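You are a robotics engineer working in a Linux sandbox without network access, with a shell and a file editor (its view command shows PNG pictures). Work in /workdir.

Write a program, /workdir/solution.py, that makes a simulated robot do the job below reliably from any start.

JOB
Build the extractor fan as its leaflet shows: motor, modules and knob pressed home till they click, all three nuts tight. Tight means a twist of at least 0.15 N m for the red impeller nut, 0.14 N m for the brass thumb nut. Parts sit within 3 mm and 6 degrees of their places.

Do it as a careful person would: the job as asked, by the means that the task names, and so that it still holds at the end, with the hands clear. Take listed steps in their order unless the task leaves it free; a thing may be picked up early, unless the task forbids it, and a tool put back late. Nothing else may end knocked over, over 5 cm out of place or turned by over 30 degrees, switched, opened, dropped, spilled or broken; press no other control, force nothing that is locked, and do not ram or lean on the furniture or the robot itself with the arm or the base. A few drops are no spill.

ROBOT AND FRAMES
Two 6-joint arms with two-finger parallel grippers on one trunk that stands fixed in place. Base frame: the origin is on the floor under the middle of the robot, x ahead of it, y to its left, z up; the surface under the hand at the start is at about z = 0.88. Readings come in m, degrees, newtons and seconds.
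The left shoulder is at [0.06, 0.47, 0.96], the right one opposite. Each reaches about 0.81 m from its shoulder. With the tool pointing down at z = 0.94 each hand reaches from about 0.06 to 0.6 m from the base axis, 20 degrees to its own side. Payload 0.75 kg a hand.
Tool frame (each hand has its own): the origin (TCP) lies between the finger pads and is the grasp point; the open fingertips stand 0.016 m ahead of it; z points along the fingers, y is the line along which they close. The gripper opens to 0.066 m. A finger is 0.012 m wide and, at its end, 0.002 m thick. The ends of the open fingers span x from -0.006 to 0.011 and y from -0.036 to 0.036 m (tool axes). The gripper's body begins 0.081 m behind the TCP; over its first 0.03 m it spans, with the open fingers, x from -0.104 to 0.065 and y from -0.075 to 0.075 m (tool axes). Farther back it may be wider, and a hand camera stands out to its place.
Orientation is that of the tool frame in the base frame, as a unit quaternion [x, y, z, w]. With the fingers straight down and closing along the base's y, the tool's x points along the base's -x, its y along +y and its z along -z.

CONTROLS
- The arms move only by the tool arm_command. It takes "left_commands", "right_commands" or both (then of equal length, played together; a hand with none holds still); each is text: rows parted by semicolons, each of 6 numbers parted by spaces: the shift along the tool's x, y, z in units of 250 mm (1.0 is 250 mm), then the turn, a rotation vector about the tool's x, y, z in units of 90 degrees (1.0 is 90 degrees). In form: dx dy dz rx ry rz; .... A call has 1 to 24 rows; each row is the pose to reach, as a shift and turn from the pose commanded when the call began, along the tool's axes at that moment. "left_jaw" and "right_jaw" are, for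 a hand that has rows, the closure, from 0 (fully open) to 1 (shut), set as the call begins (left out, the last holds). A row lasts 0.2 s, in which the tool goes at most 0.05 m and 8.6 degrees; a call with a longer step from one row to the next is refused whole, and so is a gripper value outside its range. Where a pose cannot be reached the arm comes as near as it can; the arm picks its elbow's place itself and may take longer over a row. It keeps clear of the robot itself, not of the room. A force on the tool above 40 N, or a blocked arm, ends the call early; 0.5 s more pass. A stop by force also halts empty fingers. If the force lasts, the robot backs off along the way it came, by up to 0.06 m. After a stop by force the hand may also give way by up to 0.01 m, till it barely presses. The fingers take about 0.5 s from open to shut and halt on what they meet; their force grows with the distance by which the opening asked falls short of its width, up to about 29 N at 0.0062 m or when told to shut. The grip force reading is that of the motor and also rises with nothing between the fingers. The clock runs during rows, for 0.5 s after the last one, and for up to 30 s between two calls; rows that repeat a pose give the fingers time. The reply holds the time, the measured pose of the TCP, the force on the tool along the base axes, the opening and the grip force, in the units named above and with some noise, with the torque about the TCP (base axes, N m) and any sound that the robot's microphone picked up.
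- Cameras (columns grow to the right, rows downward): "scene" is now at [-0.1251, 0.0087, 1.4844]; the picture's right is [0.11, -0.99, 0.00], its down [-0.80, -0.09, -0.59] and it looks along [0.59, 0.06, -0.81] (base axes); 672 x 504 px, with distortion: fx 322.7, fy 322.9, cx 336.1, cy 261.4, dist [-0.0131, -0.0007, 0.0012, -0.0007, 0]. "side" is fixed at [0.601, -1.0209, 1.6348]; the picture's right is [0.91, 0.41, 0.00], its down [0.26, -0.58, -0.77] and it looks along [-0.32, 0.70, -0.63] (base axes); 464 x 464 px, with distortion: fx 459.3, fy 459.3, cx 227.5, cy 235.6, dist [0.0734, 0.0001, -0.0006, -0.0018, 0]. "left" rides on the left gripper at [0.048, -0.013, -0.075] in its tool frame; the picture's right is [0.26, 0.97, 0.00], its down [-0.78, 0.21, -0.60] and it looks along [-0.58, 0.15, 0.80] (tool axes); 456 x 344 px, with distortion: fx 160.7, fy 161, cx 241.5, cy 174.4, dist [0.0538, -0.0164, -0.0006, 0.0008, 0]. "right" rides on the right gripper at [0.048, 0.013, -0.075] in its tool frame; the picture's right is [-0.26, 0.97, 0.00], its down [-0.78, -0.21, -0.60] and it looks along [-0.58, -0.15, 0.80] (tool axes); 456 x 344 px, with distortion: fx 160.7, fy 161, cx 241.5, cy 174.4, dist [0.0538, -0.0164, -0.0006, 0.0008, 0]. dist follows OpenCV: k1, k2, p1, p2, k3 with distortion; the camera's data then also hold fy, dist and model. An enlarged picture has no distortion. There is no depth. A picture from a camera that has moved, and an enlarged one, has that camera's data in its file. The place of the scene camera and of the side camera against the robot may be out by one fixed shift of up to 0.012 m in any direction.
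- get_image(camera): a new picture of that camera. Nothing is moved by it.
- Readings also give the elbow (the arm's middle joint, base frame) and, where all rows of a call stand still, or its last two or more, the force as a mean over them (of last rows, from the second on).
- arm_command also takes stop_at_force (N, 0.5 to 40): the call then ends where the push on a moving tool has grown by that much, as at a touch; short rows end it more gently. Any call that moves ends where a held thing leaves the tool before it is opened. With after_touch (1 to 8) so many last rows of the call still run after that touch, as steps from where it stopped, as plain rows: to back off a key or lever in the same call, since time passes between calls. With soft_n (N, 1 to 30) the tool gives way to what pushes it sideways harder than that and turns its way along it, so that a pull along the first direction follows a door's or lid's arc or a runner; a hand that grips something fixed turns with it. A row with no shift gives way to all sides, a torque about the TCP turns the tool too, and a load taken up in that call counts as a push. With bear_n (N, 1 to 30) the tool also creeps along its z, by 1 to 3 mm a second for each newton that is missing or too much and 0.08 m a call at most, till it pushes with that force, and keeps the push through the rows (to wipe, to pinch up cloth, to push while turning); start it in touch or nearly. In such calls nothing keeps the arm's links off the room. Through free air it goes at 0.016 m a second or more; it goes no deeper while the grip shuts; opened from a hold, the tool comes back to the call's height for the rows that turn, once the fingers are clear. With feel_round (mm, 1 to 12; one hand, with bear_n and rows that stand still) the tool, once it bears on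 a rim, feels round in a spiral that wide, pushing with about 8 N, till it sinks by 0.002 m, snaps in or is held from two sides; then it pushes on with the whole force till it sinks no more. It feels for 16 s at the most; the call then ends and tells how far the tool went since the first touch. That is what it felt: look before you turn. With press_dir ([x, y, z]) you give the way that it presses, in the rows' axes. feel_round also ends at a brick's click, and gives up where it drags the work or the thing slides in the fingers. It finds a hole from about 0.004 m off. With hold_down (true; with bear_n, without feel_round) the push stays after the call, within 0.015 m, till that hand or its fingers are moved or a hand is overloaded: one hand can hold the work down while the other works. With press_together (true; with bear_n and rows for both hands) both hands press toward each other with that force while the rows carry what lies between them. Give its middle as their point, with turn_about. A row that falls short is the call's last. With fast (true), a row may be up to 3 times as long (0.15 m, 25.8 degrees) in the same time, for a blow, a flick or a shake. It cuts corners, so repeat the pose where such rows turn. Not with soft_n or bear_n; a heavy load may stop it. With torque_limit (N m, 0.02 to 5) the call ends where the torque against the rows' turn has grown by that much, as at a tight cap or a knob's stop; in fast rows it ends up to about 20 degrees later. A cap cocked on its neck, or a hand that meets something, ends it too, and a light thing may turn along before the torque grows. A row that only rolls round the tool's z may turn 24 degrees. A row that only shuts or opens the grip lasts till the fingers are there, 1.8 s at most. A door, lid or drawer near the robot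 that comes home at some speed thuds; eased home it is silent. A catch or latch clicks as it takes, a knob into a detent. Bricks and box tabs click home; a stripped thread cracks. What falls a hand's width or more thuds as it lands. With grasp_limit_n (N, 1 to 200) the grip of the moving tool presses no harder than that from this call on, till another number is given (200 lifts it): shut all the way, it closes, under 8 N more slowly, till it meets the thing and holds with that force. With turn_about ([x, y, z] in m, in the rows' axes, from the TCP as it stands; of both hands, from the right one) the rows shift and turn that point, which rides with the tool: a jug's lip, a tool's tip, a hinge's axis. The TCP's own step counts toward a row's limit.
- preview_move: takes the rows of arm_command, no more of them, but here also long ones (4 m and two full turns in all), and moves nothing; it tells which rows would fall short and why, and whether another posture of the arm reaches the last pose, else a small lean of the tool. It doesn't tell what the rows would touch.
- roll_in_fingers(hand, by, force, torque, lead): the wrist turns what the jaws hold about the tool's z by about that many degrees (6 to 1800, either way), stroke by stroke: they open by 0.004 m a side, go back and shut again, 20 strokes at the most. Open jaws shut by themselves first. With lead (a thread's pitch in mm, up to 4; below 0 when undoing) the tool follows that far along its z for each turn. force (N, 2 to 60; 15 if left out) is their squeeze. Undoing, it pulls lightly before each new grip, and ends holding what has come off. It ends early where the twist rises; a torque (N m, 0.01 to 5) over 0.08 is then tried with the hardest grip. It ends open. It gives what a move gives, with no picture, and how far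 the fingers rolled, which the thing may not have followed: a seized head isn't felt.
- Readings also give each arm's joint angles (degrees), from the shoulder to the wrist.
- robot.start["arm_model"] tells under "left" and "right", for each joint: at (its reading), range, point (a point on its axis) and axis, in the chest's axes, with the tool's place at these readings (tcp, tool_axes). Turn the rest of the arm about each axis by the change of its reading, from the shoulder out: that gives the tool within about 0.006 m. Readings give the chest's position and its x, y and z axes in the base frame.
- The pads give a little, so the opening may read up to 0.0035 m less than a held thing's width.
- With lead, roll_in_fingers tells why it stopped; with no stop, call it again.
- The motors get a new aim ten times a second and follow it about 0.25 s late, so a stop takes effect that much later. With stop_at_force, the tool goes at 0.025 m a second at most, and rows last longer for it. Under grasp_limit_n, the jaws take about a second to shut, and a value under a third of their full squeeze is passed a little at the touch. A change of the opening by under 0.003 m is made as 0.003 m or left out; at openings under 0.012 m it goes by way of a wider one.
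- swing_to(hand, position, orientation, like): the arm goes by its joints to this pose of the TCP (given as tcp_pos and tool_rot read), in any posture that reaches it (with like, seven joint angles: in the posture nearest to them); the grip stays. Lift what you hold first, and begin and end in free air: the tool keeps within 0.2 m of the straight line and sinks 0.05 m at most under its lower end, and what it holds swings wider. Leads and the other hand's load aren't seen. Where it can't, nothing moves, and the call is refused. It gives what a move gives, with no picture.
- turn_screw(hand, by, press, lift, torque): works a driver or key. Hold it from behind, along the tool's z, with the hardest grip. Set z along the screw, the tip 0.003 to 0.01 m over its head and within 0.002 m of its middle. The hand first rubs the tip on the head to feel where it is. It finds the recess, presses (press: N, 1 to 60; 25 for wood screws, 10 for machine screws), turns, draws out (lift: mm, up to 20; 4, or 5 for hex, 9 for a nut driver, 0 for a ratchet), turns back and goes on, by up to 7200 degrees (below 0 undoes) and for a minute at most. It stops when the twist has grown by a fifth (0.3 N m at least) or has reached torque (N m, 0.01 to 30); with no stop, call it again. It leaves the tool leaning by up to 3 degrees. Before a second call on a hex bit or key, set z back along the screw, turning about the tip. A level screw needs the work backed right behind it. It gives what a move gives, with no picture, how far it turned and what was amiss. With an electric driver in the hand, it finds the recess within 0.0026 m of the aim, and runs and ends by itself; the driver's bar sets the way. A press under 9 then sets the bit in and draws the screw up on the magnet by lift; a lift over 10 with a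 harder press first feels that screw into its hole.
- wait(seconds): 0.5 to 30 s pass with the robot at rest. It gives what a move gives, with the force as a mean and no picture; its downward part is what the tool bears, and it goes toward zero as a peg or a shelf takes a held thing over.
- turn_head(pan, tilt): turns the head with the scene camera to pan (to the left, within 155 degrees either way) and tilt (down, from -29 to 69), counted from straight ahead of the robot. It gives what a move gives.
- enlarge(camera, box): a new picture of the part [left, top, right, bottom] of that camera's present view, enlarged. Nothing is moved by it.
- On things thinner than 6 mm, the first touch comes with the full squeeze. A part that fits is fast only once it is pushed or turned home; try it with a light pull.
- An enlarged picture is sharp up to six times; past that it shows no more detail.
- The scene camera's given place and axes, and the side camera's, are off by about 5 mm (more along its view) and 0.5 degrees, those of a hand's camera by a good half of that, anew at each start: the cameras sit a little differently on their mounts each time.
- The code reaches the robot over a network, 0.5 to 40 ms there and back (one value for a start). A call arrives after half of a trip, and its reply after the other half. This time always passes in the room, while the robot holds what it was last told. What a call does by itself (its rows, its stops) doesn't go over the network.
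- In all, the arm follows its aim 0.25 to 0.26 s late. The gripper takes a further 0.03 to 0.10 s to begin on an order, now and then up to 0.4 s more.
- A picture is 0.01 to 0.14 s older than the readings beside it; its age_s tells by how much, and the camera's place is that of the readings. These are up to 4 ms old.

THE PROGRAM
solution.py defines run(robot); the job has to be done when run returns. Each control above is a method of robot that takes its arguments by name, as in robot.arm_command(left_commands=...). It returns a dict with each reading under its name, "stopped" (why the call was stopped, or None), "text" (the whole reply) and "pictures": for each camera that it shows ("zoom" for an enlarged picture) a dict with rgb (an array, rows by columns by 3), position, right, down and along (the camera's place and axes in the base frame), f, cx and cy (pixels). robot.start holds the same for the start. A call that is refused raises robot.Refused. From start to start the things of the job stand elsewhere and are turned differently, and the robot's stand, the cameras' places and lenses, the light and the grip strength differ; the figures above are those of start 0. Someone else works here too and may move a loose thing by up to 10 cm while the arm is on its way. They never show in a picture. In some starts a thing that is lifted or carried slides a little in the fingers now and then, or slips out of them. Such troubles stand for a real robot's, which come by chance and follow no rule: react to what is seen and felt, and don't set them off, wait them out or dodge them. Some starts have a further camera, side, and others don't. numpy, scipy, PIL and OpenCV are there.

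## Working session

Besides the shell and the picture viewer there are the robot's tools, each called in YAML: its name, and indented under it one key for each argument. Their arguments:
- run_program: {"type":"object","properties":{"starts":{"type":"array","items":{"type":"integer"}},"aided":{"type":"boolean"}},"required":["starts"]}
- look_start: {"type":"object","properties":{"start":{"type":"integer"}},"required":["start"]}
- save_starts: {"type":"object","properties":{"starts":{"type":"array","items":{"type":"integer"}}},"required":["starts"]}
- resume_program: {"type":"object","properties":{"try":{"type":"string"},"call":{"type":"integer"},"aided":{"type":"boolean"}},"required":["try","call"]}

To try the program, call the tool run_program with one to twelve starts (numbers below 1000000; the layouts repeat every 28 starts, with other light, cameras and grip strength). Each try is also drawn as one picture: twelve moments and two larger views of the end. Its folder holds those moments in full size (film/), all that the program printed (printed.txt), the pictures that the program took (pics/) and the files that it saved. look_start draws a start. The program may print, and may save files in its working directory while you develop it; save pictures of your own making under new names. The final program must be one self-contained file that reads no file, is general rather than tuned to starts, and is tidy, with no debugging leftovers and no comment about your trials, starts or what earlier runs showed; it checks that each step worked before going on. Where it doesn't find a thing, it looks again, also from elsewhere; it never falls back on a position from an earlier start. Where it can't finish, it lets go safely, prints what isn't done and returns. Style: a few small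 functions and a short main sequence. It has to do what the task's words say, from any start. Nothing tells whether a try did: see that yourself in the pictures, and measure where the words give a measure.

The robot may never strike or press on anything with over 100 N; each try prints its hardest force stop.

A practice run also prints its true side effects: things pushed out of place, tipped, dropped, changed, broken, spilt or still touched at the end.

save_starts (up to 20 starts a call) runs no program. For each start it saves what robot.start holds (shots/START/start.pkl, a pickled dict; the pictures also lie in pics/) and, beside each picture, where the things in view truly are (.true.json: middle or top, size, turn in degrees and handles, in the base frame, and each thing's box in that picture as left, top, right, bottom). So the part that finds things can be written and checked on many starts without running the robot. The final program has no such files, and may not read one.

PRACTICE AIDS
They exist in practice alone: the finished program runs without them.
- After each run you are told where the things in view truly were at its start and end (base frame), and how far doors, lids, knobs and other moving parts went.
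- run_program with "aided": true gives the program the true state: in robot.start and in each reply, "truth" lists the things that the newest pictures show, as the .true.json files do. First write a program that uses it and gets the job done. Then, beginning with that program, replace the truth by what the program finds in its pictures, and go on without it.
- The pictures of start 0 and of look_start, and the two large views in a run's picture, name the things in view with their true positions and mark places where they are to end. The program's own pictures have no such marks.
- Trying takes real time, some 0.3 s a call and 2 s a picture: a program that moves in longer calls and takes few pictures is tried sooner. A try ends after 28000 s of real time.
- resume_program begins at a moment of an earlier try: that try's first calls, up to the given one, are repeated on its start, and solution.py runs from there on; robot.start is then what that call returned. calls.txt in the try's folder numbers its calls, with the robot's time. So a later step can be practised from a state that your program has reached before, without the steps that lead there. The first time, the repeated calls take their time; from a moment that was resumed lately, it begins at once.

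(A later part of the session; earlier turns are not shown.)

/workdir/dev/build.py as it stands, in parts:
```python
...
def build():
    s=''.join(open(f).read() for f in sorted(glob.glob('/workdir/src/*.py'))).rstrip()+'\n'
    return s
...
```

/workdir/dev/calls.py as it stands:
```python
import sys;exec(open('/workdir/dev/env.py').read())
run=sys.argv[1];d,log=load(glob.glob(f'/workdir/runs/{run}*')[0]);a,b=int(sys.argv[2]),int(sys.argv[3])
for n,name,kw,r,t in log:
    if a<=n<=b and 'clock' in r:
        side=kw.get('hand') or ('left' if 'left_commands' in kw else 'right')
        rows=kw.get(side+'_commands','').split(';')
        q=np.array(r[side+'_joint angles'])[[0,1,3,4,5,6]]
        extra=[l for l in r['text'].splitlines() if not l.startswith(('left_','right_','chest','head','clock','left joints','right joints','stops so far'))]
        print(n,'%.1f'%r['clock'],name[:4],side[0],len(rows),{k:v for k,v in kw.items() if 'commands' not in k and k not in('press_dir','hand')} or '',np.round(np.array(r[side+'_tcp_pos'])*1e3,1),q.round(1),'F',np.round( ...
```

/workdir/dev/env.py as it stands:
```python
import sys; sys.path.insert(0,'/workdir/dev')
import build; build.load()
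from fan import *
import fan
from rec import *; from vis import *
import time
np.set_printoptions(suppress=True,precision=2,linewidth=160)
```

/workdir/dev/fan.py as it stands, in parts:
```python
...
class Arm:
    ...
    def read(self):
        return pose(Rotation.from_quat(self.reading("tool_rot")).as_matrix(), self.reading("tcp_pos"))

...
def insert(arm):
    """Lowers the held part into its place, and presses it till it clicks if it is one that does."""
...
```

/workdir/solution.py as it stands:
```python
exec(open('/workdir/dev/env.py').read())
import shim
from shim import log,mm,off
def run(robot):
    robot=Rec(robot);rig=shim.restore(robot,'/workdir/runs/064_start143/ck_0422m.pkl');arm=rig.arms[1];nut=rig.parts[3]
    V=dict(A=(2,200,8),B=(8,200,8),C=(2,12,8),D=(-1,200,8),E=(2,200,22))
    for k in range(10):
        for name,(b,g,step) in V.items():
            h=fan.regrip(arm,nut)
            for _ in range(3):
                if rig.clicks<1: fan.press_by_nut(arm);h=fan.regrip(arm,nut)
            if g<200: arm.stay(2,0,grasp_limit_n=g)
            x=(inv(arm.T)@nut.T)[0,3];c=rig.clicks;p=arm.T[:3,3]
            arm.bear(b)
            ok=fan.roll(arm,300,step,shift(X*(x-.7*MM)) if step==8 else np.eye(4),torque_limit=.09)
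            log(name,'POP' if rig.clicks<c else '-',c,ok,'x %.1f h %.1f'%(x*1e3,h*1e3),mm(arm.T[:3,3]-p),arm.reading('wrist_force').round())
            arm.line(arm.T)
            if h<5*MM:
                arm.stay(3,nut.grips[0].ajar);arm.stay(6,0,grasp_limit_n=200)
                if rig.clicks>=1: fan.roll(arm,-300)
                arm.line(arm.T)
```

resume_program:
  try: "064_start143"
  call: 422

```text
start 143: the program crashed; ended at 613 s after 65 calls; force stops 0; side effects: none; picture: runs/065_start143/film.png
truly, at the start (base frame, m): fan housing middle [0.382, -0.03, 0.934], turned -90.0 degrees; grey duct ring middle [0.371, -0.202, 0.913], turned 113.0 degrees; black impeller middle [0.434, -0.334, 0.903], turned -90.0 degrees; fan cover middle [0.418, 0.337, 0.919], turned 150.0 degrees; fan motor middle [0.291, -0.397, 0.911], turned 64.0 degrees; red impeller nut middle [0.398, -0.41, 0.897], turned -148.0 degrees; blue timer module middle [0.437, 0.105, 0.931], turned -90.0 degrees; green humidity module middle [0.478, 0.108, 0.898], turned 63.0 degrees; yellow capacitor middle [0.29, 0.151, 0.899], turned 36.0 degrees; brass thumb nut middle [0.365, -0.333, 0.895], turned 166.0 degrees; brass thumb nut middle [0.523, -0.284, 0.886], turned -136.0 degrees; blue timer knob middle [0.263, -0.259, 0.887], turned 51.0 degrees; fan parts board middle [0.382, -0.04, 0.884], turned -90.0 degrees; tooth mug middle [0.544, 0.115, 0.928], turned 0.0 degrees; toothbrush middle [0.521, -0.085, 0.888], turned -92.0 degrees; toothbrush middle [0.554, -0.075, 0.888], turned -88.0 degrees
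truly, at the end (base frame, m): fan housing middle [0.331, -0.086, 0.934], turned -108.0 degrees; grey duct ring middle [0.338, -0.06, 0.917], turned 170.0 degrees; black impeller middle [0.339, -0.059, 0.931], turned -91.0 degrees; fan cover middle [0.418, 0.338, 0.919], turned 150.0 degrees; fan motor middle [0.339, -0.061, 0.924], turned 163.0 degrees; red impeller nut middle [0.339, -0.061, 0.957], turned -49.0 degrees; blue timer module middle [0.437, 0.105, 0.931], turned -90.0 degrees; green humidity module middle [0.478, 0.109, 0.898], turned 63.0 degrees; yellow capacitor middle [0.29, 0.152, 0.899], turned 36.0 degrees; brass thumb nut middle [0.365, -0.333, 0.895], turned 166.0 degrees; brass thumb nut middle [0.523, -0.284, 0.886], turned -136.0 degrees; blue timer knob middle [0.263, -0.259, 0.887], turned 51.0 degrees; fan parts board middle [0.382, -0.04, 0.884], turned -90.0 degrees; toothbrush middle [0.521, -0.085, 0.888], turned -92.0 degrees; toothbrush middle [0.554, -0.075, 0.888], turned -88.0 degrees; tooth mug middle [0.544, 0.115, 0.928], turned 0.0 degrees
truly, parts that move: ultrasonic cleaner start button slides from 0 (shut) to 3 (open) mm: -0 at the start, -0 to -0 on the way, -0 at the end; counter top left drawer slides from 0 (shut) to 391 (open) mm: 0 at the start, 0 to 0 on the way, 0 at the end
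Traceback (most recent call last):
  File "solution.py", line 9, in run
    h=fan.regrip(arm,nut)
  File "/workdir/dev/fan.py", line 2085, in regrip
    height = look_at_nut(arm, nut)
  File "/workdir/dev/fan.py", line 2066, in look_at_nut
    home = look_at_housing(arm) @ nut.home
           ~~~~~~~~~~~~~~~^^^^^
  File "/workdir/dev/fan.py", line 1815, in look_at_housing
    raise Trouble("the housing is not where it was")
fan.Trouble: the housing is not where it was
```

```bash
cd /workdir && cat runs/065_start143/log.txt; python dev/calls.py 065_start143 55 64 | cut -c1-160
```

```text
A - 1 True x 0.2 h 4.6 [ 0.2  0.  -1.2] [-6. -6.  1.]
B - 1 True x -0.4 h 5.0 [-0.4  0.1 -1.5] [ -8. -12.   6.]
C - 1 True x 0.3 h 3.7 [-0.1 -0.4 -1.2] [ -7. -10.   0.]
D - 1 True x -0.4 h 3.7 [-1.9  0.2 -0.5] [-11. -16.  -1.]
55 596.6 arm_ r 24 {'torque_limit': 0.09} [336.3 -60.6 969.4] [54.  28.1 67.3  4.9 84.3 41.4] F [-7. -9.  0.] M [ 0.43 -0.06  0.01] g22.4 
56 600.0 arm_ r 14 {'torque_limit': 0.09} [335.9 -59.7 969.5] [ 54.1  28.2  67.2   4.9  84.2 152. ] F [-11. -16.  -1.] M [ 0.31 -0.22  0.02] g22.4 
57 600.9 arm_ r 2  [335.6 -60.2 969.5] [ 54.1  28.2  67.2   4.9  84.4 152.3] F [-3. -4.  0.] M [0.25 0.02 0.01] g22.4 
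58 602.3 arm_ r 3 {'right_jaw': 0.5303030303030303} [335.7 -60.1 969.5] [ 54.1  28.2  67.2   4.9  84.4 152.3] F [-2. -2. -1.] M [-0.32  0.15  0.  ] g31.3 
59 604.2 arm_ r 6 {'grasp_limit_n': 200, 'right_jaw': 1.0} [335.6 -60.  969.5] [ 54.1  28.2  67.2   5.   84.4 152.3] F [-2. -1. -0.] M [-0.36  0.15 -0.01] g22.4
60 607.5 arm_ r 14  [336.8 -59.1 970.4] [  54.1   28.2   67.     4.7   84.2 -146.8] F [0. 1. 1.] M [-0.33  0.04  0.  ] g22.4 
61 608.5 arm_ r 2  [336.8 -59.1 970.4] [  54.1   28.2   67.     4.7   84.2 -147.1] F [-2. -2.  0.] M [ 0.18 -0.39  0.05] g22.4 
62 609.8 arm_ r 3 {'right_jaw': 0.48484848484848486} [336.6 -59.3 970.4] [  54.1   28.2   67.     4.7   84.3 -147. ] F [-3. -3. -2.] M [ 0.22 -0.3   0.05] g34.3
63 610.9 arm_ r 3  [337.6 -60.8 972.2] [  54.    27.6   67.7    4.7   83.6 -147.1] F [14. 19.  2.] M [-0.34  0.13  0.04] g34.3 
64 613.4 arm_ r 9  [337.7 -60.9 972.2] [53.9 27.5 67.7  4.8 83.6 31.2] F [ 6.  9. -2.] M [ 0.15 -0.2   0.01] g34.3 
```

```bash
cd /workdir && sed -i 's/,D=(-1,200,8)//; s/x-.7\*MM/x-.9*MM/; s/range(10)/range(11)/' solution.py
```

```text
(no output)
```

resume_program:
  try: "064_start143"
  call: 422

```text
start 143: the program ran to its end; ended at 1799 s after 781 calls; force stops 0; side effects: xf spinner is still touched; picture: runs/066_start143/film.png
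truly, at the start (base frame, m): fan housing middle [0.382, -0.03, 0.934], turned -90.0 degrees; grey duct ring middle [0.371, -0.202, 0.913], turned 113.0 degrees; black impeller middle [0.434, -0.334, 0.903], turned -90.0 degrees; fan cover middle [0.418, 0.337, 0.919], turned 150.0 degrees; fan motor middle [0.291, -0.397, 0.911], turned 64.0 degrees; red impeller nut middle [0.398, -0.41, 0.897], turned -148.0 degrees; blue timer module middle [0.437, 0.105, 0.931], turned -90.0 degrees; green humidity module middle [0.478, 0.108, 0.898], turned 63.0 degrees; yellow capacitor middle [0.29, 0.151, 0.899], turned 36.0 degrees; brass thumb nut middle [0.365, -0.333, 0.895], turned 166.0 degrees; brass thumb nut middle [0.523, -0.284, 0.886], turned -136.0 degrees; blue timer knob middle [0.263, -0.259, 0.887], turned 51.0 degrees; fan parts board middle [0.382, -0.04, 0.884], turned -90.0 degrees; tooth mug middle [0.544, 0.115, 0.928], turned 0.0 degrees; toothbrush middle [0.521, -0.085, 0.888], turned -92.0 degrees; toothbrush middle [0.554, -0.075, 0.888], turned -88.0 degrees
truly, at the end (base frame, m): fan housing middle [0.334, -0.089, 0.934], turned -92.0 degrees; grey duct ring middle [0.335, -0.062, 0.917], turned -173.0 degrees; black impeller middle [0.335, -0.062, 0.931], turned -73.0 degrees; fan cover middle [0.42, 0.342, 0.919], turned 150.0 degrees; fan motor middle [0.335, -0.063, 0.924], turned -179.0 degrees; red impeller nut middle [0.335, -0.063, 0.957], turned -52.0 degrees; blue timer module middle [0.437, 0.106, 0.931], turned -90.0 degrees; green humidity module middle [0.478, 0.109, 0.898], turned 63.0 degrees; yellow capacitor middle [0.29, 0.152, 0.899], turned 36.0 degrees; brass thumb nut middle [0.365, -0.332, 0.895], turned 166.0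 degrees; brass thumb nut middle [0.523, -0.284, 0.886], turned -136.0 degrees; blue timer knob middle [0.263, -0.259, 0.887], turned 51.0 degrees; fan parts board middle [0.382, -0.039, 0.884], turned -90.0 degrees; toothbrush middle [0.521, -0.085, 0.888], turned -92.0 degrees; toothbrush middle [0.554, -0.075, 0.888], turned -88.0 degrees; tooth mug middle [0.544, 0.115, 0.928], turned 0.0 degrees
```

```bash
cd /workdir && cp data/solution_060.py solution.py; sort -s -k1,1 runs/066_start143/log.txt
```

```text
A - 1 True x 0.0 h 5.1 [ 0.   0.  -0.9] [-3. -4.  3.]
A - 1 True x -0.3 h 3.7 [-0.3  0.3 -0.9] [-11. -15.   0.]
A - 1 True x -0.6 h 3.6 [-0.6  0.4 -1.4] [-0. -2.  4.]
A - 1 True x -0.3 h 3.8 [-0.5 -0.1 -1.3] [ -8. -11.  -0.]
A - 1 True x 0.3 h 3.6 [ 0.   0.  -1.2] [-6. -7.  2.]
A - 1 True x -0.6 h 3.6 [-0.5  0.2 -1.1] [-2. -3.  5.]
A - 1 True x 0.1 h 3.6 [ 0.   0.  -0.9] [-6. -8.  1.]
A - 1 True x 0.1 h 3.6 [ 0.2 -0.2 -1.4] [-7. -9.  0.]
A - 1 True x 0.8 h 3.8 [ 0.1 -0.  -1.7] [-2. -2.  3.]
A - 1 True x -0.7 h 3.8 [-0.7  0.3 -1.4] [ -6. -10.   0.]
A - 1 True x 0.2 h 3.6 [ 0.2  0.2 -1.4] [ -9. -17.   0.]
B - 1 True x 0.6 h 3.7 [ 0.3  0.1 -1.6] [-2. -5. 10.]
B - 1 True x 0.5 h 3.7 [-0.5 -0.2 -1.9] [-5. -9.  9.]
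B - 1 True x 0.5 h 3.8 [ 0.3 -0.2 -1.5] [-1. -1. 12.]
B - 1 True x 0.1 h 3.8 [ 0.2 -0.2 -1. ] [-4. -8. 11.]
B - 1 True x 0.8 h 3.6 [ 0.6 -0.  -1.6] [-1. -2. 13.]
B - 1 True x -0.1 h 3.7 [-0.1  0.  -1.7] [-6. -9.  9.]
B - 1 True x 0.5 h 3.9 [ 0.4 -0.1 -1.8] [-2. -5. 12.]
B - 1 True x -0.4 h 3.5 [-0.1  0.1 -1.6] [ -8. -13.   8.]
B - 1 True x 0.3 h 3.9 [ 0.3  0.  -1.7] [ -8. -11.   9.]
B - 1 True x 0.2 h 3.9 [ 0.4  0.1 -1.3] [-2. -5. 13.]
B - 1 True x -0.1 h 3.8 [ 0.3 -0.3 -1.6] [-4. -7. 12.]
C - 1 True x -0.8 h 3.9 [-0.9  0.2 -1.4] [-5. -9.  1.]
C - 1 True x 0.5 h 3.9 [ 0.2  0.4 -1.3] [-1. -0.  5.]
C - 1 True x 0.2 h 3.8 [ 0.2 -0.3 -1.1] [ -9. -13.   0.]
C - 1 True x 0.0 h 3.7 [ 0.1  0.2 -0.9] [ 5.  5. 11.]
C - 1 True x 0.7 h 3.8 [ 0.3 -0.7 -1.5] [ -8. -11.  -1.]
C - 1 True x -0.2 h 3.6 [-0.7 -0.1 -1.4] [ -9. -14.   0.]
C - 1 True x 0.7 h 3.9 [ 0.4  0.1 -1.2] [-0. -2.  4.]
C - 1 True x -0.1 h 3.5 [-0.5 -0.2 -1.4] [ -9. -14.  -1.]
C - 1 True x 0.4 h 3.5 [ 0.1 -0.1 -1. ] [ 7.  7. 12.]
C - 1 True x 0.5 h 3.7 [ 0.2 -0.2 -0.9] [-3. -5.  3.]
C - 1 True x -0.2 h 3.4 [-0.3  0.1 -0.9] [-3. -6.  3.]
E - 1 True x 0.2 h 4.1 [ 0.5 -0.  -1.2] [3. 2. 9.]
E - 1 True x 0.5 h 3.7 [ 0.4 -0.4 -1.1] [ 4.  6. 12.]
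E - 1 True x -0.2 h 3.8 [-0.2  0.3 -1.2] [-3. -5.  3.]
E - 1 True x 0.1 h 3.7 [ 0.2 -0.2 -1.1] [-5. -5.  2.]
E - 1 True x 0.1 h 3.8 [-0.1  0.3 -1.4] [ -7. -10.  -0.]
E - 1 True x -0.2 h 3.7 [-0.3  0.1 -1.3] [ -7. -10.   1.]
E - 1 True x 0.1 h 3.5 [ 0.6  0.  -1. ] [2. 2. 8.]
E - 1 True x -0.0 h 3.7 [-0.   0.6 -1.1] [-5. -8.  2.]
E - 1 True x 0.1 h 3.6 [-0.2  0.1 -1.3] [-6. -9. -0.]
E - 1 True x -0.2 h 3.8 [-0.1  0.1 -1.2] [ 2.  1. 10.]
E - 1 True x -0.5 h 3.7 [-0.3  0.8 -1.3] [-6. -8.  1.]
```

```bash
cd /workdir && cmp solution.py data/solution_060.py && echo clean-fallback-in-place; awk '/^#66[0-9]/{p=1} /^#70[0-9]/{p=0} p' runs/061_start154/log.txt | cut -c1-150 | head -30; python dev/calls.py 061_start154 680 696 | grep -v "get_\|enla" | sed 's/  */ /g' | cut -c1-330; ls runs/061_start154/pics | wc -l
```

```text
clean-fallback-in-place
#661 900 look_at l cover 0.80 c0.52 n=600 at [542.4 319.3 923.8] up [-0.  0.  1.]
   settle [ 0.8 -1.2 -0.2] in 1
#663 902 look_at l cover 0.78 c0.59 n=543 at [542.5 319.2 923.9] up [-0.  0.  1.]
   settle [ 1.  -1.1 -0.8] in 1
#665 905 take_hold gap 36.4
#668 907 look_in_hand 0.72 n=437 gap 36.4 [-1.5  0.5  1.5] mm [0.1 0.2 0. ] deg
#670 912 look_in_hand 0.74 n=423 gap 36.0 [-3.1 -0.   0.7] mm [ 0.9  1.9 -2.8] deg
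#676 918 look_at l cover 0.78 c0.46 n=571 at [401.3 132.3 922.3] up [-0. -0.  1.]
#676 918 plan cover: right lean -34 h 60 q [ 64.  46.  45. -10.  57.  17.] stop False
#679 934 look_at r cover 0.73 c0.62 n=583 at [402.4 133.8 922.5] up [-0.  0.  1.]
   settle [-1.3  1.4 -2.3] in 1
#681 936 look_at r cover 0.70 c0.52 n=520 at [402.5 133.7 922.2] up [-0.  0.  1.]
   settle [-0.2  0.3  0.6] in 1
#683 939 take_hold gap 36.7
#686 941 look_in_hand 0.67 n=419 gap 36.7 [-0.3 -0.4 -0.5] mm [-0.2  0.  -0.3] deg
#687   > ['stopped in row 3 (right hand): the force on the tool passed its limit at 40 N (the readings are from after the']
#687 942 TROUBLE travel the right arm was stopped on its way 0.67
PRINT the right arm was stopped on its way; trying again
#689   > ['stopped in row 3 (right hand): the force on the tool passed its limit at 40 N (the readings are from after the']
#689 945 TROUBLE travel the right arm was stopped on its way 0.67
#692 952 look_in_hand 0.67 n=419 gap 36.7 [-0.4 -0.7 -0.4] mm [-0.3  0.  -0.4] deg
#698 957 look_at r cover 0.74 c0.51 n=573 at [ 460.  -288.5  921.9] up [0.01 0.   1.  ]
   housing None 0.74 n=833 [0.  0.1 0.1] mm [0. 0. 0.] deg
680 935.5 arm_ r 6 [361.8 122.5 971.1] [ 65.8 44.9 44.4 -11.1 57.2 17.7] F [-13. -27. -6.] M [ 0.35 -0.21 0.04] g53.9 
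682 936.9 arm_ r 4 [368.1 127.3 962.2] [ 65.4 47. 42.2 -10.6 56.9 17.3] F [-10. -21. -1.] M [-0.43 0.09 -0.11] g53.9 
683 938.7 arm_ r 5 {'grasp_limit_n': 200, 'right_jaw': 1.0} [369. 127.9 962.1] [ 65.3 47.2 41.9 -10.6 56.9 17.2] F [-12. -28. -0.] M [ 0.16 -0.1 0.01] g36.7 
684 939.8 arm_ r 3 [368.8 127.1 974.2] [ 65.3 47.6 38.7 -10.3 60. 16.6] F [-14. -30. -8.] M [ 0.26 -0.19 0.02] g36.7 
685 940.9 arm_ r 2 [368.5 126.7 990.3] [65.3 48.5 33.7 -9.8 64.4 15.8] F [-14. -30. -9.] M [ 0.28 -0.19 0.01] g36.7 
687 942.3 arm_ r 18 [ 368.7 126.8 1003.1] [65.3 47.7 33.2 -9.9 64.6 15.9] F [-14. -30. -10.] M [ 0.33 -0.1 0.06] g36.7 ['stopped in row 3 (right hand): the force on the tool passed its limit at 40 N (the readings are from after the stop); the commanded pose is now the measured one']
688 943.6 arm_ l 3 {'left_jaw': 0.21060606060606069} [ 158.1 400.3 1169.6] [ 40.7 -43.9 103.9 -3.5 112.8 -0.7] F [-1. -3. 3.] M [ 0.13 -0.03 0.06] g52.2 
689 945.0 arm_ r 14 [ 369.1 128.1 1017.2] [ 65.3 46.2 34.2 -10. 62.9 16.4] F [-2. -3. 0.] M [ 0.39 -0.09 0.04] g36.7 ['stopped in row 3 (right hand): the force on the tool passed its limit at 40 N (the readings are from after the stop); the commanded pose is now the measured one']
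690 948.4 arm_ r 13 [ 414.3 -57.2 1090. ] [ 57. 34.6 36. -21.4 97.5 61. ] F [18. 28. 9.] M [ 0.36 -0.11 0.18] g36.7 
691 951.5 arm_ r 13 [ 459.5 -248.4 973. ] [ 42.6 26.8 75.6 -32.6 90.4 115.2] F [2. 1. 6.] M [-0.24 0.2 -0.15] g36.7 
693 952.6 arm_ r 2 [ 461.4 -247.8 963.6] [ 42.6 27.3 76.6 -32.8 88.7 115.8] F [3. 3. 5.] M [-0.09 0.33 -0.27] g36.7 
694 953.5 arm_ r 2 [ 461.5 -247.9 961.7] [ 42.8 27.3 77.1 -33.2 88.2 116.1] F [ 9. 10. 11.] M [-0.25 0.72 -0.47] g36.7 
695 954.5 arm_ r 2 [ 461.5 -247.8 961.7] [ 42.8 27.3 77.1 -33.3 88.2 116.1] F [-8. -7. 2.] M [ 0.3 -0.03 0.1 ] g36.7 
696 955.8 arm_ r 3 {'right_jaw': 0.31818181818181823} [ 461.7 -247.9 962. ] [ 42.8 27.3 77.1 -33.4 88.2 116.1] F [-4. -4. -0.] M [-0.08 0.03 -0.03] g44.8 
740
```

```bash
cd /workdir && sed -n '/^class Terrain/,/^def calibrate/p' src/h_room.py
```

```text
class Terrain:
    """The height of everything on the counter but for some parts, with several margins."""

    CELL = 2 * MM
    CORNER, SIZE = np.array([-0.1, -0.9]), np.array([500, 900])
    MARGINS = {CLOSE: (1, 1), ROOMY: (3, 2.5), WIDE: (6, 10), HIGH: (10, 22)}  # cells sideways, millimetres upward

    def __init__(self, rig, *left_out):
        self.mishaps = rig.mishaps
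        heights = self.with_boxes(np.full(self.SIZE, COUNTER - 0.02, np.float32), rig.board, *TOPS)
        for part in (rig.housing, *rig.parts):
            if part.T is not None and part not in (*left_out, *(arm.held for arm in rig.arms)):
                points = apply(part.T, part.skin)
                np.maximum.at(heights, tuple(self.cells(points).T), points[:, 2].astype(np.float32))
        crowded = self.with_boxes(self.with_boxes(heights, rig.leaflet, *LEAFLET), rig.board, *TALL_CLUTTER)
        self.maps = [np.maximum(cv2.erode(each, np.ones((3, 3))), each - 6 * MM) for each in (heights, crowded)]
        heights = self.with_boxes(crowded, rig.board, *FLAT_CLUTTER)
        for n, up in self.MARGINS.values():
            self.maps.append(cv2.dilate(heights, cv2.getStructuringElement(cv2.MORPH_ELLIPSE, (2 * n + 1,) * 2)) + up * MM)

    def with_boxes(self, heights, frame, *boxes):
        for x0, x1, y0, y1, top in boxes:
            outline = self.cells(apply(frame, np.array([[x0, y0, 0], [x1, y0, 0], [x1, y1, 0], [x0, y1, 0]])))
            heights = np.maximum(heights, cv2.fillConvexPoly(np.zeros_like(heights), outline[:, ::-1].copy(), top))
        return heights

    def cells(self, points):
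        return np.clip(np.rint((points[..., :2] - self.CORNER) / self.CELL), 0, self.SIZE - 1).astype(np.int32)

    def lack(self, poses, points, margin):
        """For each pose, how much higher it would have to be to keep the points clear."""
        lacks = []
        for chunk in np.array_split(poses.astype(np.float32), len(poses) // 500 + 1):
            placed = points.astype(np.float32) @ chunk[:, :3, :3].transpose(0, 2, 1) + chunk[:, None, :3, 3]
            cells = self.cells(placed)
            lacks.append((self.maps[margin][cells[..., 0], cells[..., 1]] - placed[..., 2]).max(1, initial=-1))
        return np.concatenate(lacks)

    def unsunk(self, part):
        """The pose of a part, raised if it seems to reach below all that is under it."""
        ground = self.maps[BARE][tuple(self.cells(part.corners).T)].min()
        return shift(max(ground - part.corners[:, 2].min(), 0) * Z) @ part.T

    def in_sight(self, points, eyes):
        """For each eye, which of the points nothing hides from it."""
        ways, clear = unit(eyes[:, None] - points), True
        for distance in np.arange(0.004, 0.15, 0.004):
            cells = self.cells(points + distance * ways)
            clear &= self.maps[CLOSE][cells[..., 0], cells[..., 1]] < points[:, 2] + distance * ways[..., 2]
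        return clear

    def admits(self, poses, gap, margin):
        """Which poses of the tool are free; the hand's body gets a wider margin than the fingers."""
        tips, body = gripper_points(round(gap, 3))
        free = np.ones(len(poses), bool)
        wider = margin + (margin != TIGHT)
        for points, level in ((body[::23], wider), (tips[::11], margin), (body, wider), (tips, margin)):
            if free.any():
                free[free] = self.lack(poses[free], points, level) < 0
        return free


def travel(arm, goal, **options):
    """Goes to a pose, high enough to pass over what lies between. A load is kept low till it has to rise."""
    chain, start, end = arm.chain, arm.q, arm.chain.joints(goal)
    poses = np.array([chain.tool(q) for q in np.linspace(start, end, int(abs(end - start).max() / 2.5) + 3)])
    poses[:, :3, 3] = np.linspace(poses[0, :3, 3], goal[:3, 3], len(poses))
    points = np.vstack(gripper_points(round(max(arm.gap, options.get("gap", 0)), 2)))
    if arm.held:
        points = np.vstack([points, apply(arm.load, arm.held.coarse)])
    lack = Terrain(arm.rig).lack(poses, points, HIGH)
    hurdles = (poses[:, :3, 3] + np.outer(lack, Z))[lack > 0]

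    def raised(T, share=1.0):
        away = np.maximum(norm(hurdles[:, :2] - T[:2, 3], axis=1) - 0.04, 0) * bool(arm.held)
        height = max(hurdles[:, 2] - 0.7 * away, default=0)
        return chain.joints(chain.reaching(shift(Z * max(height - T[2, 3], 0) * share) @ T))

    shares = np.linspace(0, 1, 5)
    path = [raised(poses[0], s) for s in shares] + [raised(T) for T in poses] + [raised(goal, s) for s in shares[::-1]]
    arm.trim = arm.trim / 2
    if not arm.follow(path, learn=0.3, **options):
        raise Trouble(f"the {arm.side} arm was stopped on its way")


def folded(arm):
    return np.array([-40 if arm.side == "left" else 40, -42, 103, 0, 112, 0])


def park(rig, but=None):
    """Folds the arms back, out of each other's way and out of the head's view."""
    for arm in rig.arms:
        if arm is not but and abs(arm.q - folded(arm)).max() > 8:
            travel(arm, arm.chain.tool(folded(arm)))


def tool_turn(yaw, lean=0, towards=0):
    """The fingers point down, turned by yaw, and then lean out in the direction towards."""
    return rot(-lean * toward(towards + 90)) @ rot(Z * yaw) @ DOWN


def vantages(arm, target, distances):
    """Poses from which the hand's camera sees a point, just ahead of the fingers."""
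    out = heading(target - arm.chain.shoulder)
    turns = [tool_turn(out + yaw, lean, out + aside) for yaw in range(-150, 151, 30)
             for lean, aside in ((0, 0), (15, 0), (20, -60), (20, 60), (30, 0), (35, -30), (35, 30), (45, 0), (15, 180))]
    poses = np.array([pose(turn, target - turn[:, 2] * d) for turn in turns for d in distances])
    return poses[arm.chain.margin(poses) > 4]


def calibrate(arm):
```

View /workdir/runs/064_start144/film.png

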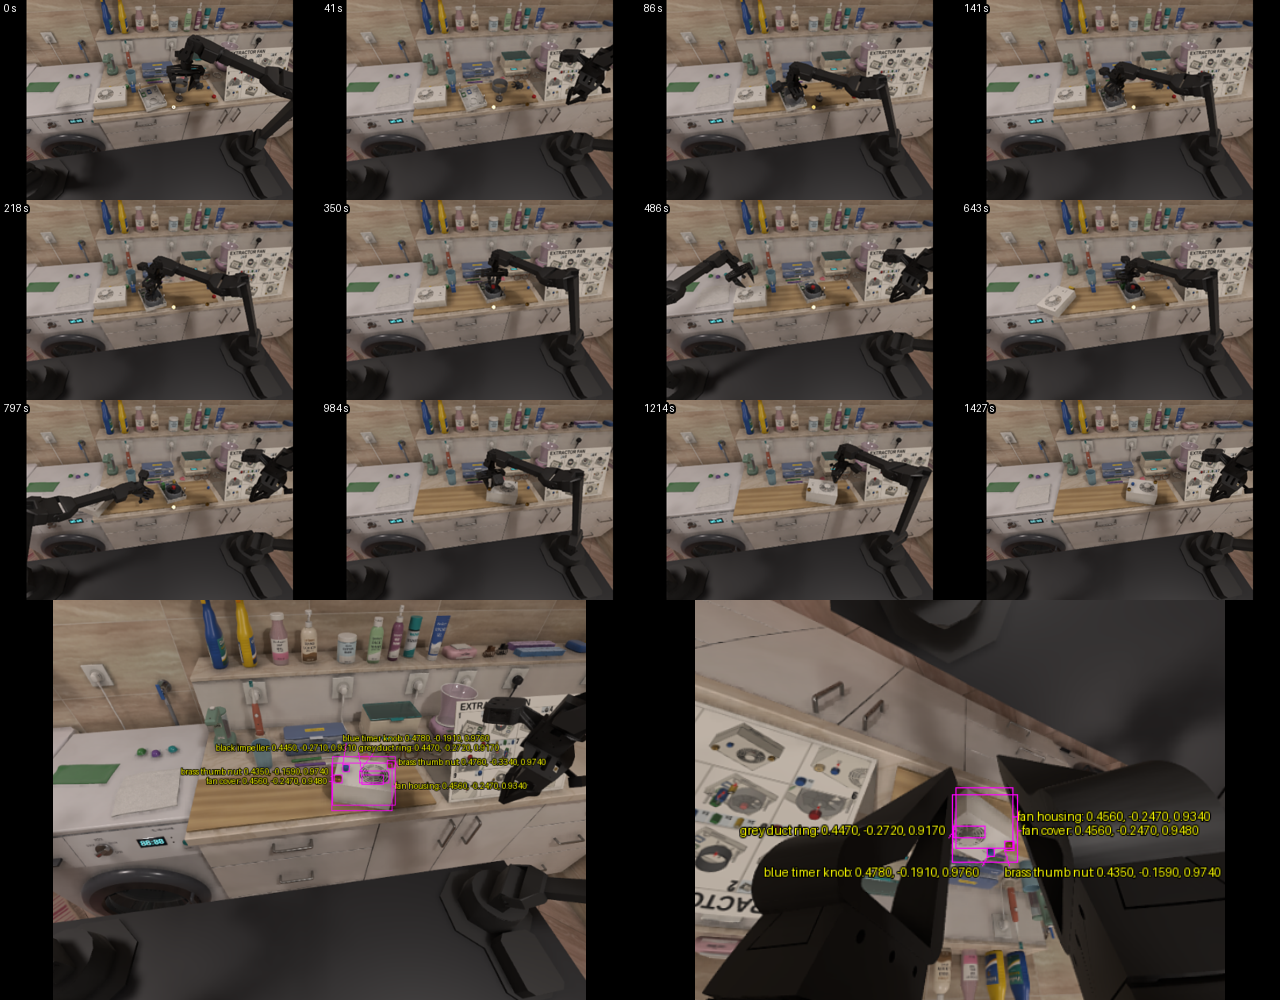

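```bash
cd /workdir && python -c "import sys;sys.path.insert(0,'dev');import build;open('/tmp/clean.py','w').write(build.build())" && head -40 /tmp/clean.py && python -m pyflakes /tmp/clean.py 2>&1 | head; grep -n "#" /tmp/clean.py | grep -v "# -----" | cut -c1-170; grep -n "open(\|print(\|import " /tmp/clean.py | cut -c1-140; awk 'length>130' /tmp/clean.py | wc -l
```

```text
from contextlib import suppress
from copy import copy
from functools import cache
from itertools import compress

import cv2
import numpy as np
from scipy import ndimage
from scipy.spatial.transform import Rotation

MM = 0.001
X, Y, Z = np.eye(3)
inv = np.linalg.inv
norm = np.linalg.norm


# ---------------------------------------------------------------- poses

def pose(turn=None, at=(0, 0, 0)):
    T = np.eye(4)
    T[:3, :3] = np.eye(3) if turn is None else turn
    T[:3, 3] = at
    return T


def shift(by):
    return pose(at=by)


def rot(vector):
    """Rotation matrix of a rotation vector in degrees."""
    return cv2.Rodrigues(np.radians(np.asarray(vector, float)))[0]


def rotvec(turn):
    return Rotation.from_matrix(turn[:3, :3]).as_rotvec(degrees=True)


def turn_about(point, vector):
    turn = rot(vector)
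python3.13: No module named pyflakes
89:        self.edges = np.zeros((0, 9))  # point, direction along the edge, direction away from the solid
332:# Colours against the board's, in logarithms: red over green, blue over green, brightness. Each with its spread.
784:    SOFTNESS = np.array([0.28, 0.38, 0.25, 0.7, 0.65, 2.0])  # degrees for each N m
960:        self.mishaps = []  # poses of the tool in which taking hold went wrong
1059:# What stands round the board: x from, x to, y from, y to (from the board's middle) and height.
1077:    MARGINS = {CLOSE: (1, 1), ROOMY: (3, 2.5), WIDE: (6, 10), HIGH: (10, 22)}  # cells sideways, millimetres upward
2041:STROKE = 150  # the wrist rolls this far either way
2083:    for wrist in (180 - STROKE, -STROKE):  # from opposite sides, so that the camera's error cancels
2171:MISHAPS = (Trouble, ValueError)  # a fit or a choice with nothing to go by ends in a ValueError
1:from contextlib import suppress
2:from copy import copy
3:from functools import cache
4:from itertools import compress
6:import cv2
7:import numpy as np
8:from scipy import ndimage
9:from scipy.spatial.transform import Rotation
2298:            print(f"{trouble}; trying again" if left else trouble)
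2317:        print("The fan is built.")
2319:        print("Not done:", ", ".join(part.name for part in rig.parts if not part.done) or "a part has come loose")
8
```

```bash
cd /workdir && python - <<'E'
import ast,re,collections
s=open('/tmp/clean.py').read();t=ast.parse(s)
names=[n.name for n in ast.walk(t) if isinstance(n,(ast.FunctionDef,ast.ClassDef))]
for n in t.body:
    if isinstance(n,ast.Assign): names+=[x.id for tg in n.targets for x in ast.walk(tg) if isinstance(x,ast.Name)]
c=collections.Counter(re.findall(r'\w+',s))
print('unused',[n for n in names if c[n]<2])
fs=[(n.end_lineno-n.lineno+1,n.name) for n in ast.walk(t) if isinstance(n,ast.FunctionDef)]
print(len(fs),sorted(fs)[-8:])
E
awk 'length>130{print FILENAME":"FNR": "length}' src/*.py; sed -n 1,22p src/h_room.py; cat src/i_plan.py | sed -n 1,245p
```

```text
unused ['wrap']
221 [(20, '__init__'), (20, 'cuts'), (20, 'follow'), (21, 'inspect'), (21, 'travel'), (22, 'make_way'), (23, 'plan'), (27, 'slide_goals')]
src/c_parts.py:175: 132
src/c_parts.py:249: 131
src/c_parts.py:251: 132
src/h_room.py:136: 132
src/i_plan.py:114: 134
src/i_plan.py:136: 134
src/i_plan.py:239: 131
src/j_find.py:289: 132
# ---------------------------------------------------------------- free space

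COUNTER, BOARD = 0.880, 0.889
BOARD_SHAPE = Shape(6).box(110, 380, -9, 0)
# What stands round the board: x from, x to, y from, y to (from the board's middle) and height.
TOPS = ((-0.14, 0.6, -0.9, 0.385, COUNTER), (-0.11, 0.11, -0.38, 0.38, BOARD))
FLAT_CLUTTER = ((0.130, 0.182, -0.140, 0.060, 0.897), (0.130, 0.188, -0.234, -0.186, 0.892),
                (0.122, 0.175, -0.425, -0.286, 0.922))
MUG = ((0.131, 0.193, 0.143, 0.167, 0.976), (0.139, 0.185, 0.132, 0.178, 0.976), (0.150, 0.174, 0.124, 0.186, 0.976))
STERILISER = ((0.202, 0.6, -0.17, 0.066, 0.922), (0.238, 0.6, -0.17, 0.066, 0.945), (0.285, 0.6, -0.195, 0, 0.91))
CLEANER = ((0.178, 0.6, -0.46, -0.241, 0.932), (0.185, 0.6, -0.46, -0.33, 0.95), (0.22, 0.6, -0.46, -0.239, 1.0))
DISPENSER = ((0.235, 0.6, 0.13, 0.40, 1.11), (0.183, 0.24, 0.28, 0.326, 1.06))
TALL_CLUTTER = (*MUG, *STERILISER, *CLEANER, *DISPENSER, (0.06, 0.6, -0.9, -0.48, 1.15), (0.34, 0.6, -0.9, 0.9, 1.40))
LEAFLET = ((-0.1, 0.12, -0.6, 0, 0.885), *((x, 0.06, -0.6, 0, 1.063 + 1.73 * x) for x in np.arange(-0.1, 0.05, 0.006)))
BARE, TIGHT, CLOSE, ROOMY, WIDE, HIGH = range(6)


class Terrain:
    """The height of everything on the counter but for some parts, with several margins."""

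    CELL = 2 * MM
    CORNER, SIZE = np.array([-0.1, -0.9]), np.array([500, 900])
# ---------------------------------------------------------------- choosing grips, stopovers and the housing's place

STANDOFF = 0.035
BACK = shift(-STANDOFF * Z)


def posture_costs(arm, tools, rise=0.015):
    """What speaks against these poses of the tool, as far as the arm goes."""
    cost = np.full(tools.shape[:-2], np.inf)
    level = (tools[..., 2, 2] < -0.5) & (abs(tools[..., 2, 1]) < 0.45)
    level &= norm(tools[..., :3, 3] - arm.chain.shoulder, axis=-1) < 0.76
    tools = tools[level]
    q = arm.chain.joints(tools)
    margin = np.minimum(q - Chain.LOW, Chain.HIGH - q).min(1)
    for T in (shift(rise * Z) @ tools, tools @ BACK):
        margin[margin > 0] = np.minimum(margin[margin > 0], arm.chain.margin(T[margin > 0]))
    cost[level] = (np.where(margin > 0, 1 + 3 * np.exp(-abs(margin) / 8), np.inf) + 3 * (1 + tools[:, 2, 2])
                   + 8 * tools[:, 2, 1] ** 2 + 0.2 * (q[:, 5] / 180) ** 2 + (np.maximum(62 - q[:, 2], 0) / 12) ** 2)
    return cost


def room_costs(terrain, tools, grip):
    """What speaks against these poses of the tool, as far as the things round it go."""
    cost = np.full(len(tools), np.inf)
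    k = np.flatnonzero(terrain.admits(tools, grip.ajar, TIGHT))
    k = k[terrain.admits(tools[k] @ BACK, grip.ajar, TIGHT)]
    cost[k] = 5
    for gap, margin, price in ((grip.ajar, CLOSE, 1.7), (grip.opening, CLOSE, 1), (grip.opening, ROOMY, 0)):
        k = k[terrain.admits(tools[k], gap, margin)]
        cost[k] = price
    return cost + sum(4 * (abs(tools - T) < [0.4, 0.4, 0.4, 0.012]).all((1, 2)) for T in terrain.mishaps)


def grip_costs(arm, part, grip, placements, terrain, rise=0.015):
    """For each placement of the part, what speaks against the best pose of the tool with this grip, and that pose."""
    tools = placements[:, None] @ part.spins @ grip.T
    cost = posture_costs(arm, tools, rise) + (grip.lean / 90) ** 2
    if len(placements) > 1:
        cost[cost.argsort(1).argsort(1) >= 3] = np.inf
    reached = np.isfinite(cost)
    if reached.any():
        cost[reached] += room_costs(terrain, tools[reached], grip)
    best = cost.argmin(1)
    return cost[range(len(best)), best], tools[range(len(best)), best]


def home_costs(rig, part, holds, housings):
    """For each hold and each pose of the housing, what speaks against putting the part home."""
    terrain = Terrain(rig, part)
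    costs = np.full((len(holds), len(housings)), np.inf)
    for k, (arm, grip) in enumerate(holds):
        if abs(grip.lean) <= (0 if part.fixing == "thread" else 34):
            tools = part.home @ part.spins @ grip.T
            foot_hidden = grip.lean > 12 and grip.point[2] > 20 * MM and part.fixing == "click"
            room = room_costs(terrain, rig.housing.T @ tools, grip) + (grip.lean / 20) ** 2 + 8 * foot_hidden
            tools, room = tools[np.isfinite(room)], room[np.isfinite(room)]
            posture = posture_costs(arm, housings[:, None] @ tools, part.depth + 8 * MM)
            costs[k] = (1 + (4 if part.fixing == "thread" else 2) * (posture - 1) + room).min(1, initial=np.inf)
    return costs


def may_roll_off(rig, part, T):
    """Whether a round part in that pose lies on its side, a short roll from the board's edge."""
    way = np.cross(Z, T[:3, 2]) * 0.65 * part.coarse[:, 0].max()
    track = apply(T, part.coarse.mean(0)) + np.outer([0, -1, 1], way)
    on_board = (abs(apply(inv(rig.board), track)[:, :2]) < [0.11, 0.38]).all(1)
    return part.round and abs(T[2, 2]) < 0.2 and on_board[0] and not on_board.all()


def stopovers(rig, part, terrain, effort=1):
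    """Free places on the board, with the part as it lies now or nearer to upright."""
    headings = range(0, 360, 30)
    turns = [rot(Z * a) for a in headings[:1 if part.round else None]]
    if part.T[2, 2] < -0.7:
        turns += [turn @ DOWN for turn in turns]
    if part.T[2, 2] < 0.5:
        side = toward(90 * round(heading(part.unspun(part.T)[2]) / 90))
        turns += [rot(Z * a) @ rot(swing(side, Z)) for a in headings]
    spots = apply(rig.board, np.array([[x, y, 0] for x in np.arange(-4, 5) * 0.021 for y in np.arange(-17, 18) * 0.021]))
    places = np.array([shift(spot) @ T for T in (part.resting(turn, 0 * Z) for turn in turns) for spot in spots])
    places = places[terrain.lack(places, part.coarse, WIDE) < (Terrain.MARGINS[WIDE][1] + 1) * MM]
    random = np.random.default_rng(0)
    places = np.vstack([random.permutation(places[places[:, 2, 2].round() == up])[:count * effort]
                        for up, count in ((1, 300), (0, 60), (-1, 30))])
    return places[[not may_roll_off(rig, part, T) for T in places]]


def brink_costs(rig, part, places):
    """What speaks against these places, as a part that is dropped there may go over the counter's edge."""
    inside = (inv(rig.board) @ places @ shift(part.middle))[:, 0, 3] + 0.11
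    return 30 * np.maximum(min(part.radius + 0.035, 0.11) - inside, 0)


def holds_now(rig, part, terrain):
    """Each arm with each grip, what speaks against taking the part so, and the pose of the tool."""
    holds = [(arm, grip) for arm in rig.arms for grip in part.grips]
    T = part.unspun(terrain.unsunk(part))
    here = [grip_costs(arm, part, grip, T[None], terrain) for arm, grip in holds]
    return holds, np.array([cost[0] for cost, _ in here]), [tools[0] for _, tools in here]


def plan(rig, part, effort=1):
    """The first move of the cheapest way to bring a part home, if any: arm, grip, the tool's pose, and a stopover or None."""
    terrain = Terrain(rig, part)
    holds, first, tools = holds_now(rig, part, terrain)
    last = home_costs(rig, part, holds, rig.housing.T[None])[:, 0]
    if not np.isfinite(first.min() + last.min()):
        return None
    onward = last
    if (first + last).min() > first.min() + last.min() + 4:
        places = stopovers(rig, part, terrain, effort)
        table = np.full((len(holds), len(places)), np.inf)
        for k, (arm, grip) in enumerate(holds):
            turning = 30 < abs(grip.lean) < (60 if part.T[2, 2] < 0.5 else 36) or (120 < abs(grip.lean) < 150 and part.T[2, 2] < -0.7)
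            if first[k] < first.min() + 2.5 or last[k] < last.min() + 3 or turning:
                table[k] = grip_costs(arm, part, grip, places, terrain)[0]
        detour = 2 + 2 * norm(places[:, :2, 3] - part.T[:2, 3], axis=1) + brink_costs(rig, part, places)
        for _ in range(3):
            via = table + (table + onward[:, None]).min(0) + detour
            onward = np.minimum(last, via.min(1, initial=np.inf))
    k = (first + onward).argmin()
    if not np.isfinite(first[k] + onward[k]):
        return plan(rig, part, 5) if effort == 1 else None
    return *holds[k], tools[k], places[via[k].argmin()] if onward[k] < last[k] else None


def plan_move(rig, part, point, least):
    """Arm, part, grip, the tool's pose and a free place for moving a part at least so far from a point, or None."""
    terrain = Terrain(rig, part)
    holds, first, tools = holds_now(rig, part, terrain)
    places = stopovers(rig, part, terrain)
    apart = norm(places[:, :2, 3] - point[:2], axis=1)
    cheap = np.argsort(first)[:30]
    total = np.array([first[k] + grip_costs(holds[k][0], part, holds[k][1], places, terrain)[0] for k in cheap])
    hemmed_in = np.isinf(total[np.isfinite(first[cheap])]).sum(0) / max(np.isfinite(first[cheap]).sum(), 1)
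    total += np.where(apart > least, 5 * apart, np.inf) + 4 * (places[:, 2, 2] < 0.5) + 5 * hemmed_in + brink_costs(rig, part, places)
    if not np.isfinite(total.min(initial=np.inf)):
        return None
    k, place = np.unravel_index(total.argmin(), total.shape)
    arm, grip = holds[cheap[k]]
    return arm, part, grip, tools[cheap[k]], places[place]


def plan_aside(rig, part):
    """A move that takes away the loose neighbour which keeps the fingers from a part, or None."""
    def best_grip(*left_out):
        return holds_now(rig, part, Terrain(rig, part, *left_out))[1].min()

    now = best_grip()
    for other in rig.parts:
        if now < 7 or other is part or other.mounted or other.T is None:
            continue
        if norm(other.centre - part.centre) < other.radius + 0.12 and best_grip(other) < now - 4:
            move = plan_move(rig, other, part.centre, other.radius + 0.08)
            if move:
                return move
    return None


def plan_drag(rig, part):
    """Arm, part, the tool's turn and the way for drawing a part toward the board if no grip fits round it, or None."""
    room = apply(inv(rig.board), part.centre)[0] - 0.115 - part.radius
    if room < 0.015 or np.isfinite(holds_now(rig, part, Terrain(rig, part, rig.housing, *rig.mounted))[1]).any():
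        return None
    terrain = Terrain(rig, part)
    ways = np.outer(np.arange(0.015, 0.054, 0.003), -rig.board[:3, 0])
    free = terrain.lack(np.array([shift(way) for way in ways]) @ terrain.unsunk(part), part.coarse, CLOSE) < 4 * MM
    way = ways[max(np.cumprod(free).sum() - 1, 0)]
    tools = np.array([tip_on(part.behind(way), tool_turn(a, lean, a)) for a in range(0, 360, 2) for lean in range(-58, 59, 2)])
    cost = np.array([posture_costs(arm, tools, 8 * MM) for arm in rig.arms]) + 3 * tools[:, 2, 2]
    for poses in (tools, tools @ BACK, *(shift(way * share - 4 * MM * Z) @ tools for share in (0.5, 1))):
        k = np.flatnonzero(np.isfinite(cost).any(0))
        cost[:, k] += np.where(terrain.admits(poses[k], 0, TIGHT), 0, np.inf)
        cost[:, k] -= sum(0.25 * terrain.admits(poses[k], 0, margin) for margin in (CLOSE, ROOMY))
    side, k = np.unravel_index(cost.argmin(), cost.shape)
    return (rig.arms[side], part, tools[k, :3, :3], way) if np.isfinite(cost[side, k]) else None


def slide_goals(rig):
    """Poses on the board to which the housing could slide, what speaks against each, and which parts are in its way."""
    angles = (-120, -90, *range(-60, 61, 20), 90, 120)
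    steps = np.array([(x * 0.015, y * 0.02, a) for x in range(-5, 4) for y in range(-9, 10) for a in angles])

    def after(steps):
        turns = Rotation.from_rotvec(np.outer(steps[:, 2], Z), degrees=True).as_matrix()
        poses = np.tile(rig.housing.T, (len(steps), 1, 1))
        poses[:, :3, :3] = turns @ poses[:, :3, :3]
        poses[:, :2, 3] += steps[:, :2]
        return poses

    corners = np.array([[x, y, 0, 1] for x in (-0.08, 0.08) for y in (-0.055, 0.055)])
    corners = corners @ (inv(rig.board) @ after(steps)).transpose(0, 2, 1)
    steps = steps[(abs(corners[..., :2]) < [0.11, 0.29]).all((1, 2))]
    cost = 2.5 + 10 * norm(steps[:, :2], axis=1) + abs(steps[:, 2]) / 40 + 4 * (abs(steps[:, 2]) > 60)
    ways = [inv(after(steps * share)).astype(np.float32) for share in np.linspace(0, 1, 9)]
    in_way = np.zeros((len(steps), len(rig.parts)), bool)
    for k, part in enumerate(rig.parts):
        if part.T is not None and not part.mounted:
            points = np.unique(np.round(apply(part.T, part.coarse)[:, :2] / 0.006), axis=0).astype(np.float32) * 0.006
            room = np.array([(abs(points @ B[:, :2, :2].transpose(0, 2, 1) + B[:, None, :2, 3]) - [0.09, 0.065]).max(2).min(1)
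                             for B in ways])
            in_way[:, k] = room.min(0) < np.minimum(room[0] - MM, 0.005)
            crowding = 60 * np.maximum(np.minimum(room[0], 0.045) - room[-1].clip(min=0), 0)
            cost += np.where(in_way[:, k], 7 + 100 * part.radius, crowding)
    return after(steps), cost, in_way


def taking_costs(rig, part, handover, *left_out):
    """Roughly, what speaks against getting a part into each hold, by way of a stopover or, at that price, the other hand."""
    holds, first, _ = holds_now(rig, part, Terrain(rig, part, *left_out))
    if part.mounted:
        return holds, np.zeros((len(holds), 1))
    for arm in rig.arms:
        own = np.array([hold[0] is arm for hold in holds])
        first[own] = np.minimum(first[own], first[own].min() + 4)
    return holds, np.minimum(first, first.min() + handover)[:, None]


def stroke_costs(arm, starts, ends):
    """What speaks against going from these poses of the tool to those without letting go."""
    unwinds = abs(arm.chain.joints(ends) - arm.chain.joints(starts)).max(-1) > 170
    return np.where(unwinds, np.inf, posture_costs(arm, starts) + posture_costs(arm, ends)) / 2


def plan_slide(rig, part):
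    """Arm, grip, goal and the parts in the way for sliding the housing, if that makes the part or its place easier to reach."""
    handover = 7 if part.mounted or plan(rig, part) else 60
    holds, first = taking_costs(rig, part, handover)
    staying = (first + home_costs(rig, part, holds, rig.housing.T[None])).min()
    if staying < 9:
        return None
    goals, cost, in_way = slide_goals(rig)
    apart = norm(goals[:, :2, 3] - part.centre[:2], axis=1) - norm(rig.housing.T[:2, 3] - part.centre[:2])
    first = np.where(apart > 0.05, taking_costs(rig, part, handover, rig.housing, *rig.mounted)[1], first)
    cost += (first + home_costs(rig, part, holds, goals)).min(0)
    goals, in_way, cost = (each[cost < staying - 1] for each in (goals, in_way, cost))
    grips = np.array([grip.T for grip in rig.housing.grips])
    room = room_costs(Terrain(rig), rig.housing.T @ grips, rig.housing.grips[0])
    total = np.array([cost[:, None] + room + stroke_costs(arm, rig.housing.T @ grips, goals[:, None] @ grips) for arm in rig.arms])
    if not total.min(initial=np.inf) < staying:
        return None
    side, goal, grip = np.unravel_index(total.argmin(), total.shape)
    return rig.arms[side], rig.housing.grips[grip], goals[goal], list(compress(rig.parts, in_way[goal]))
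```

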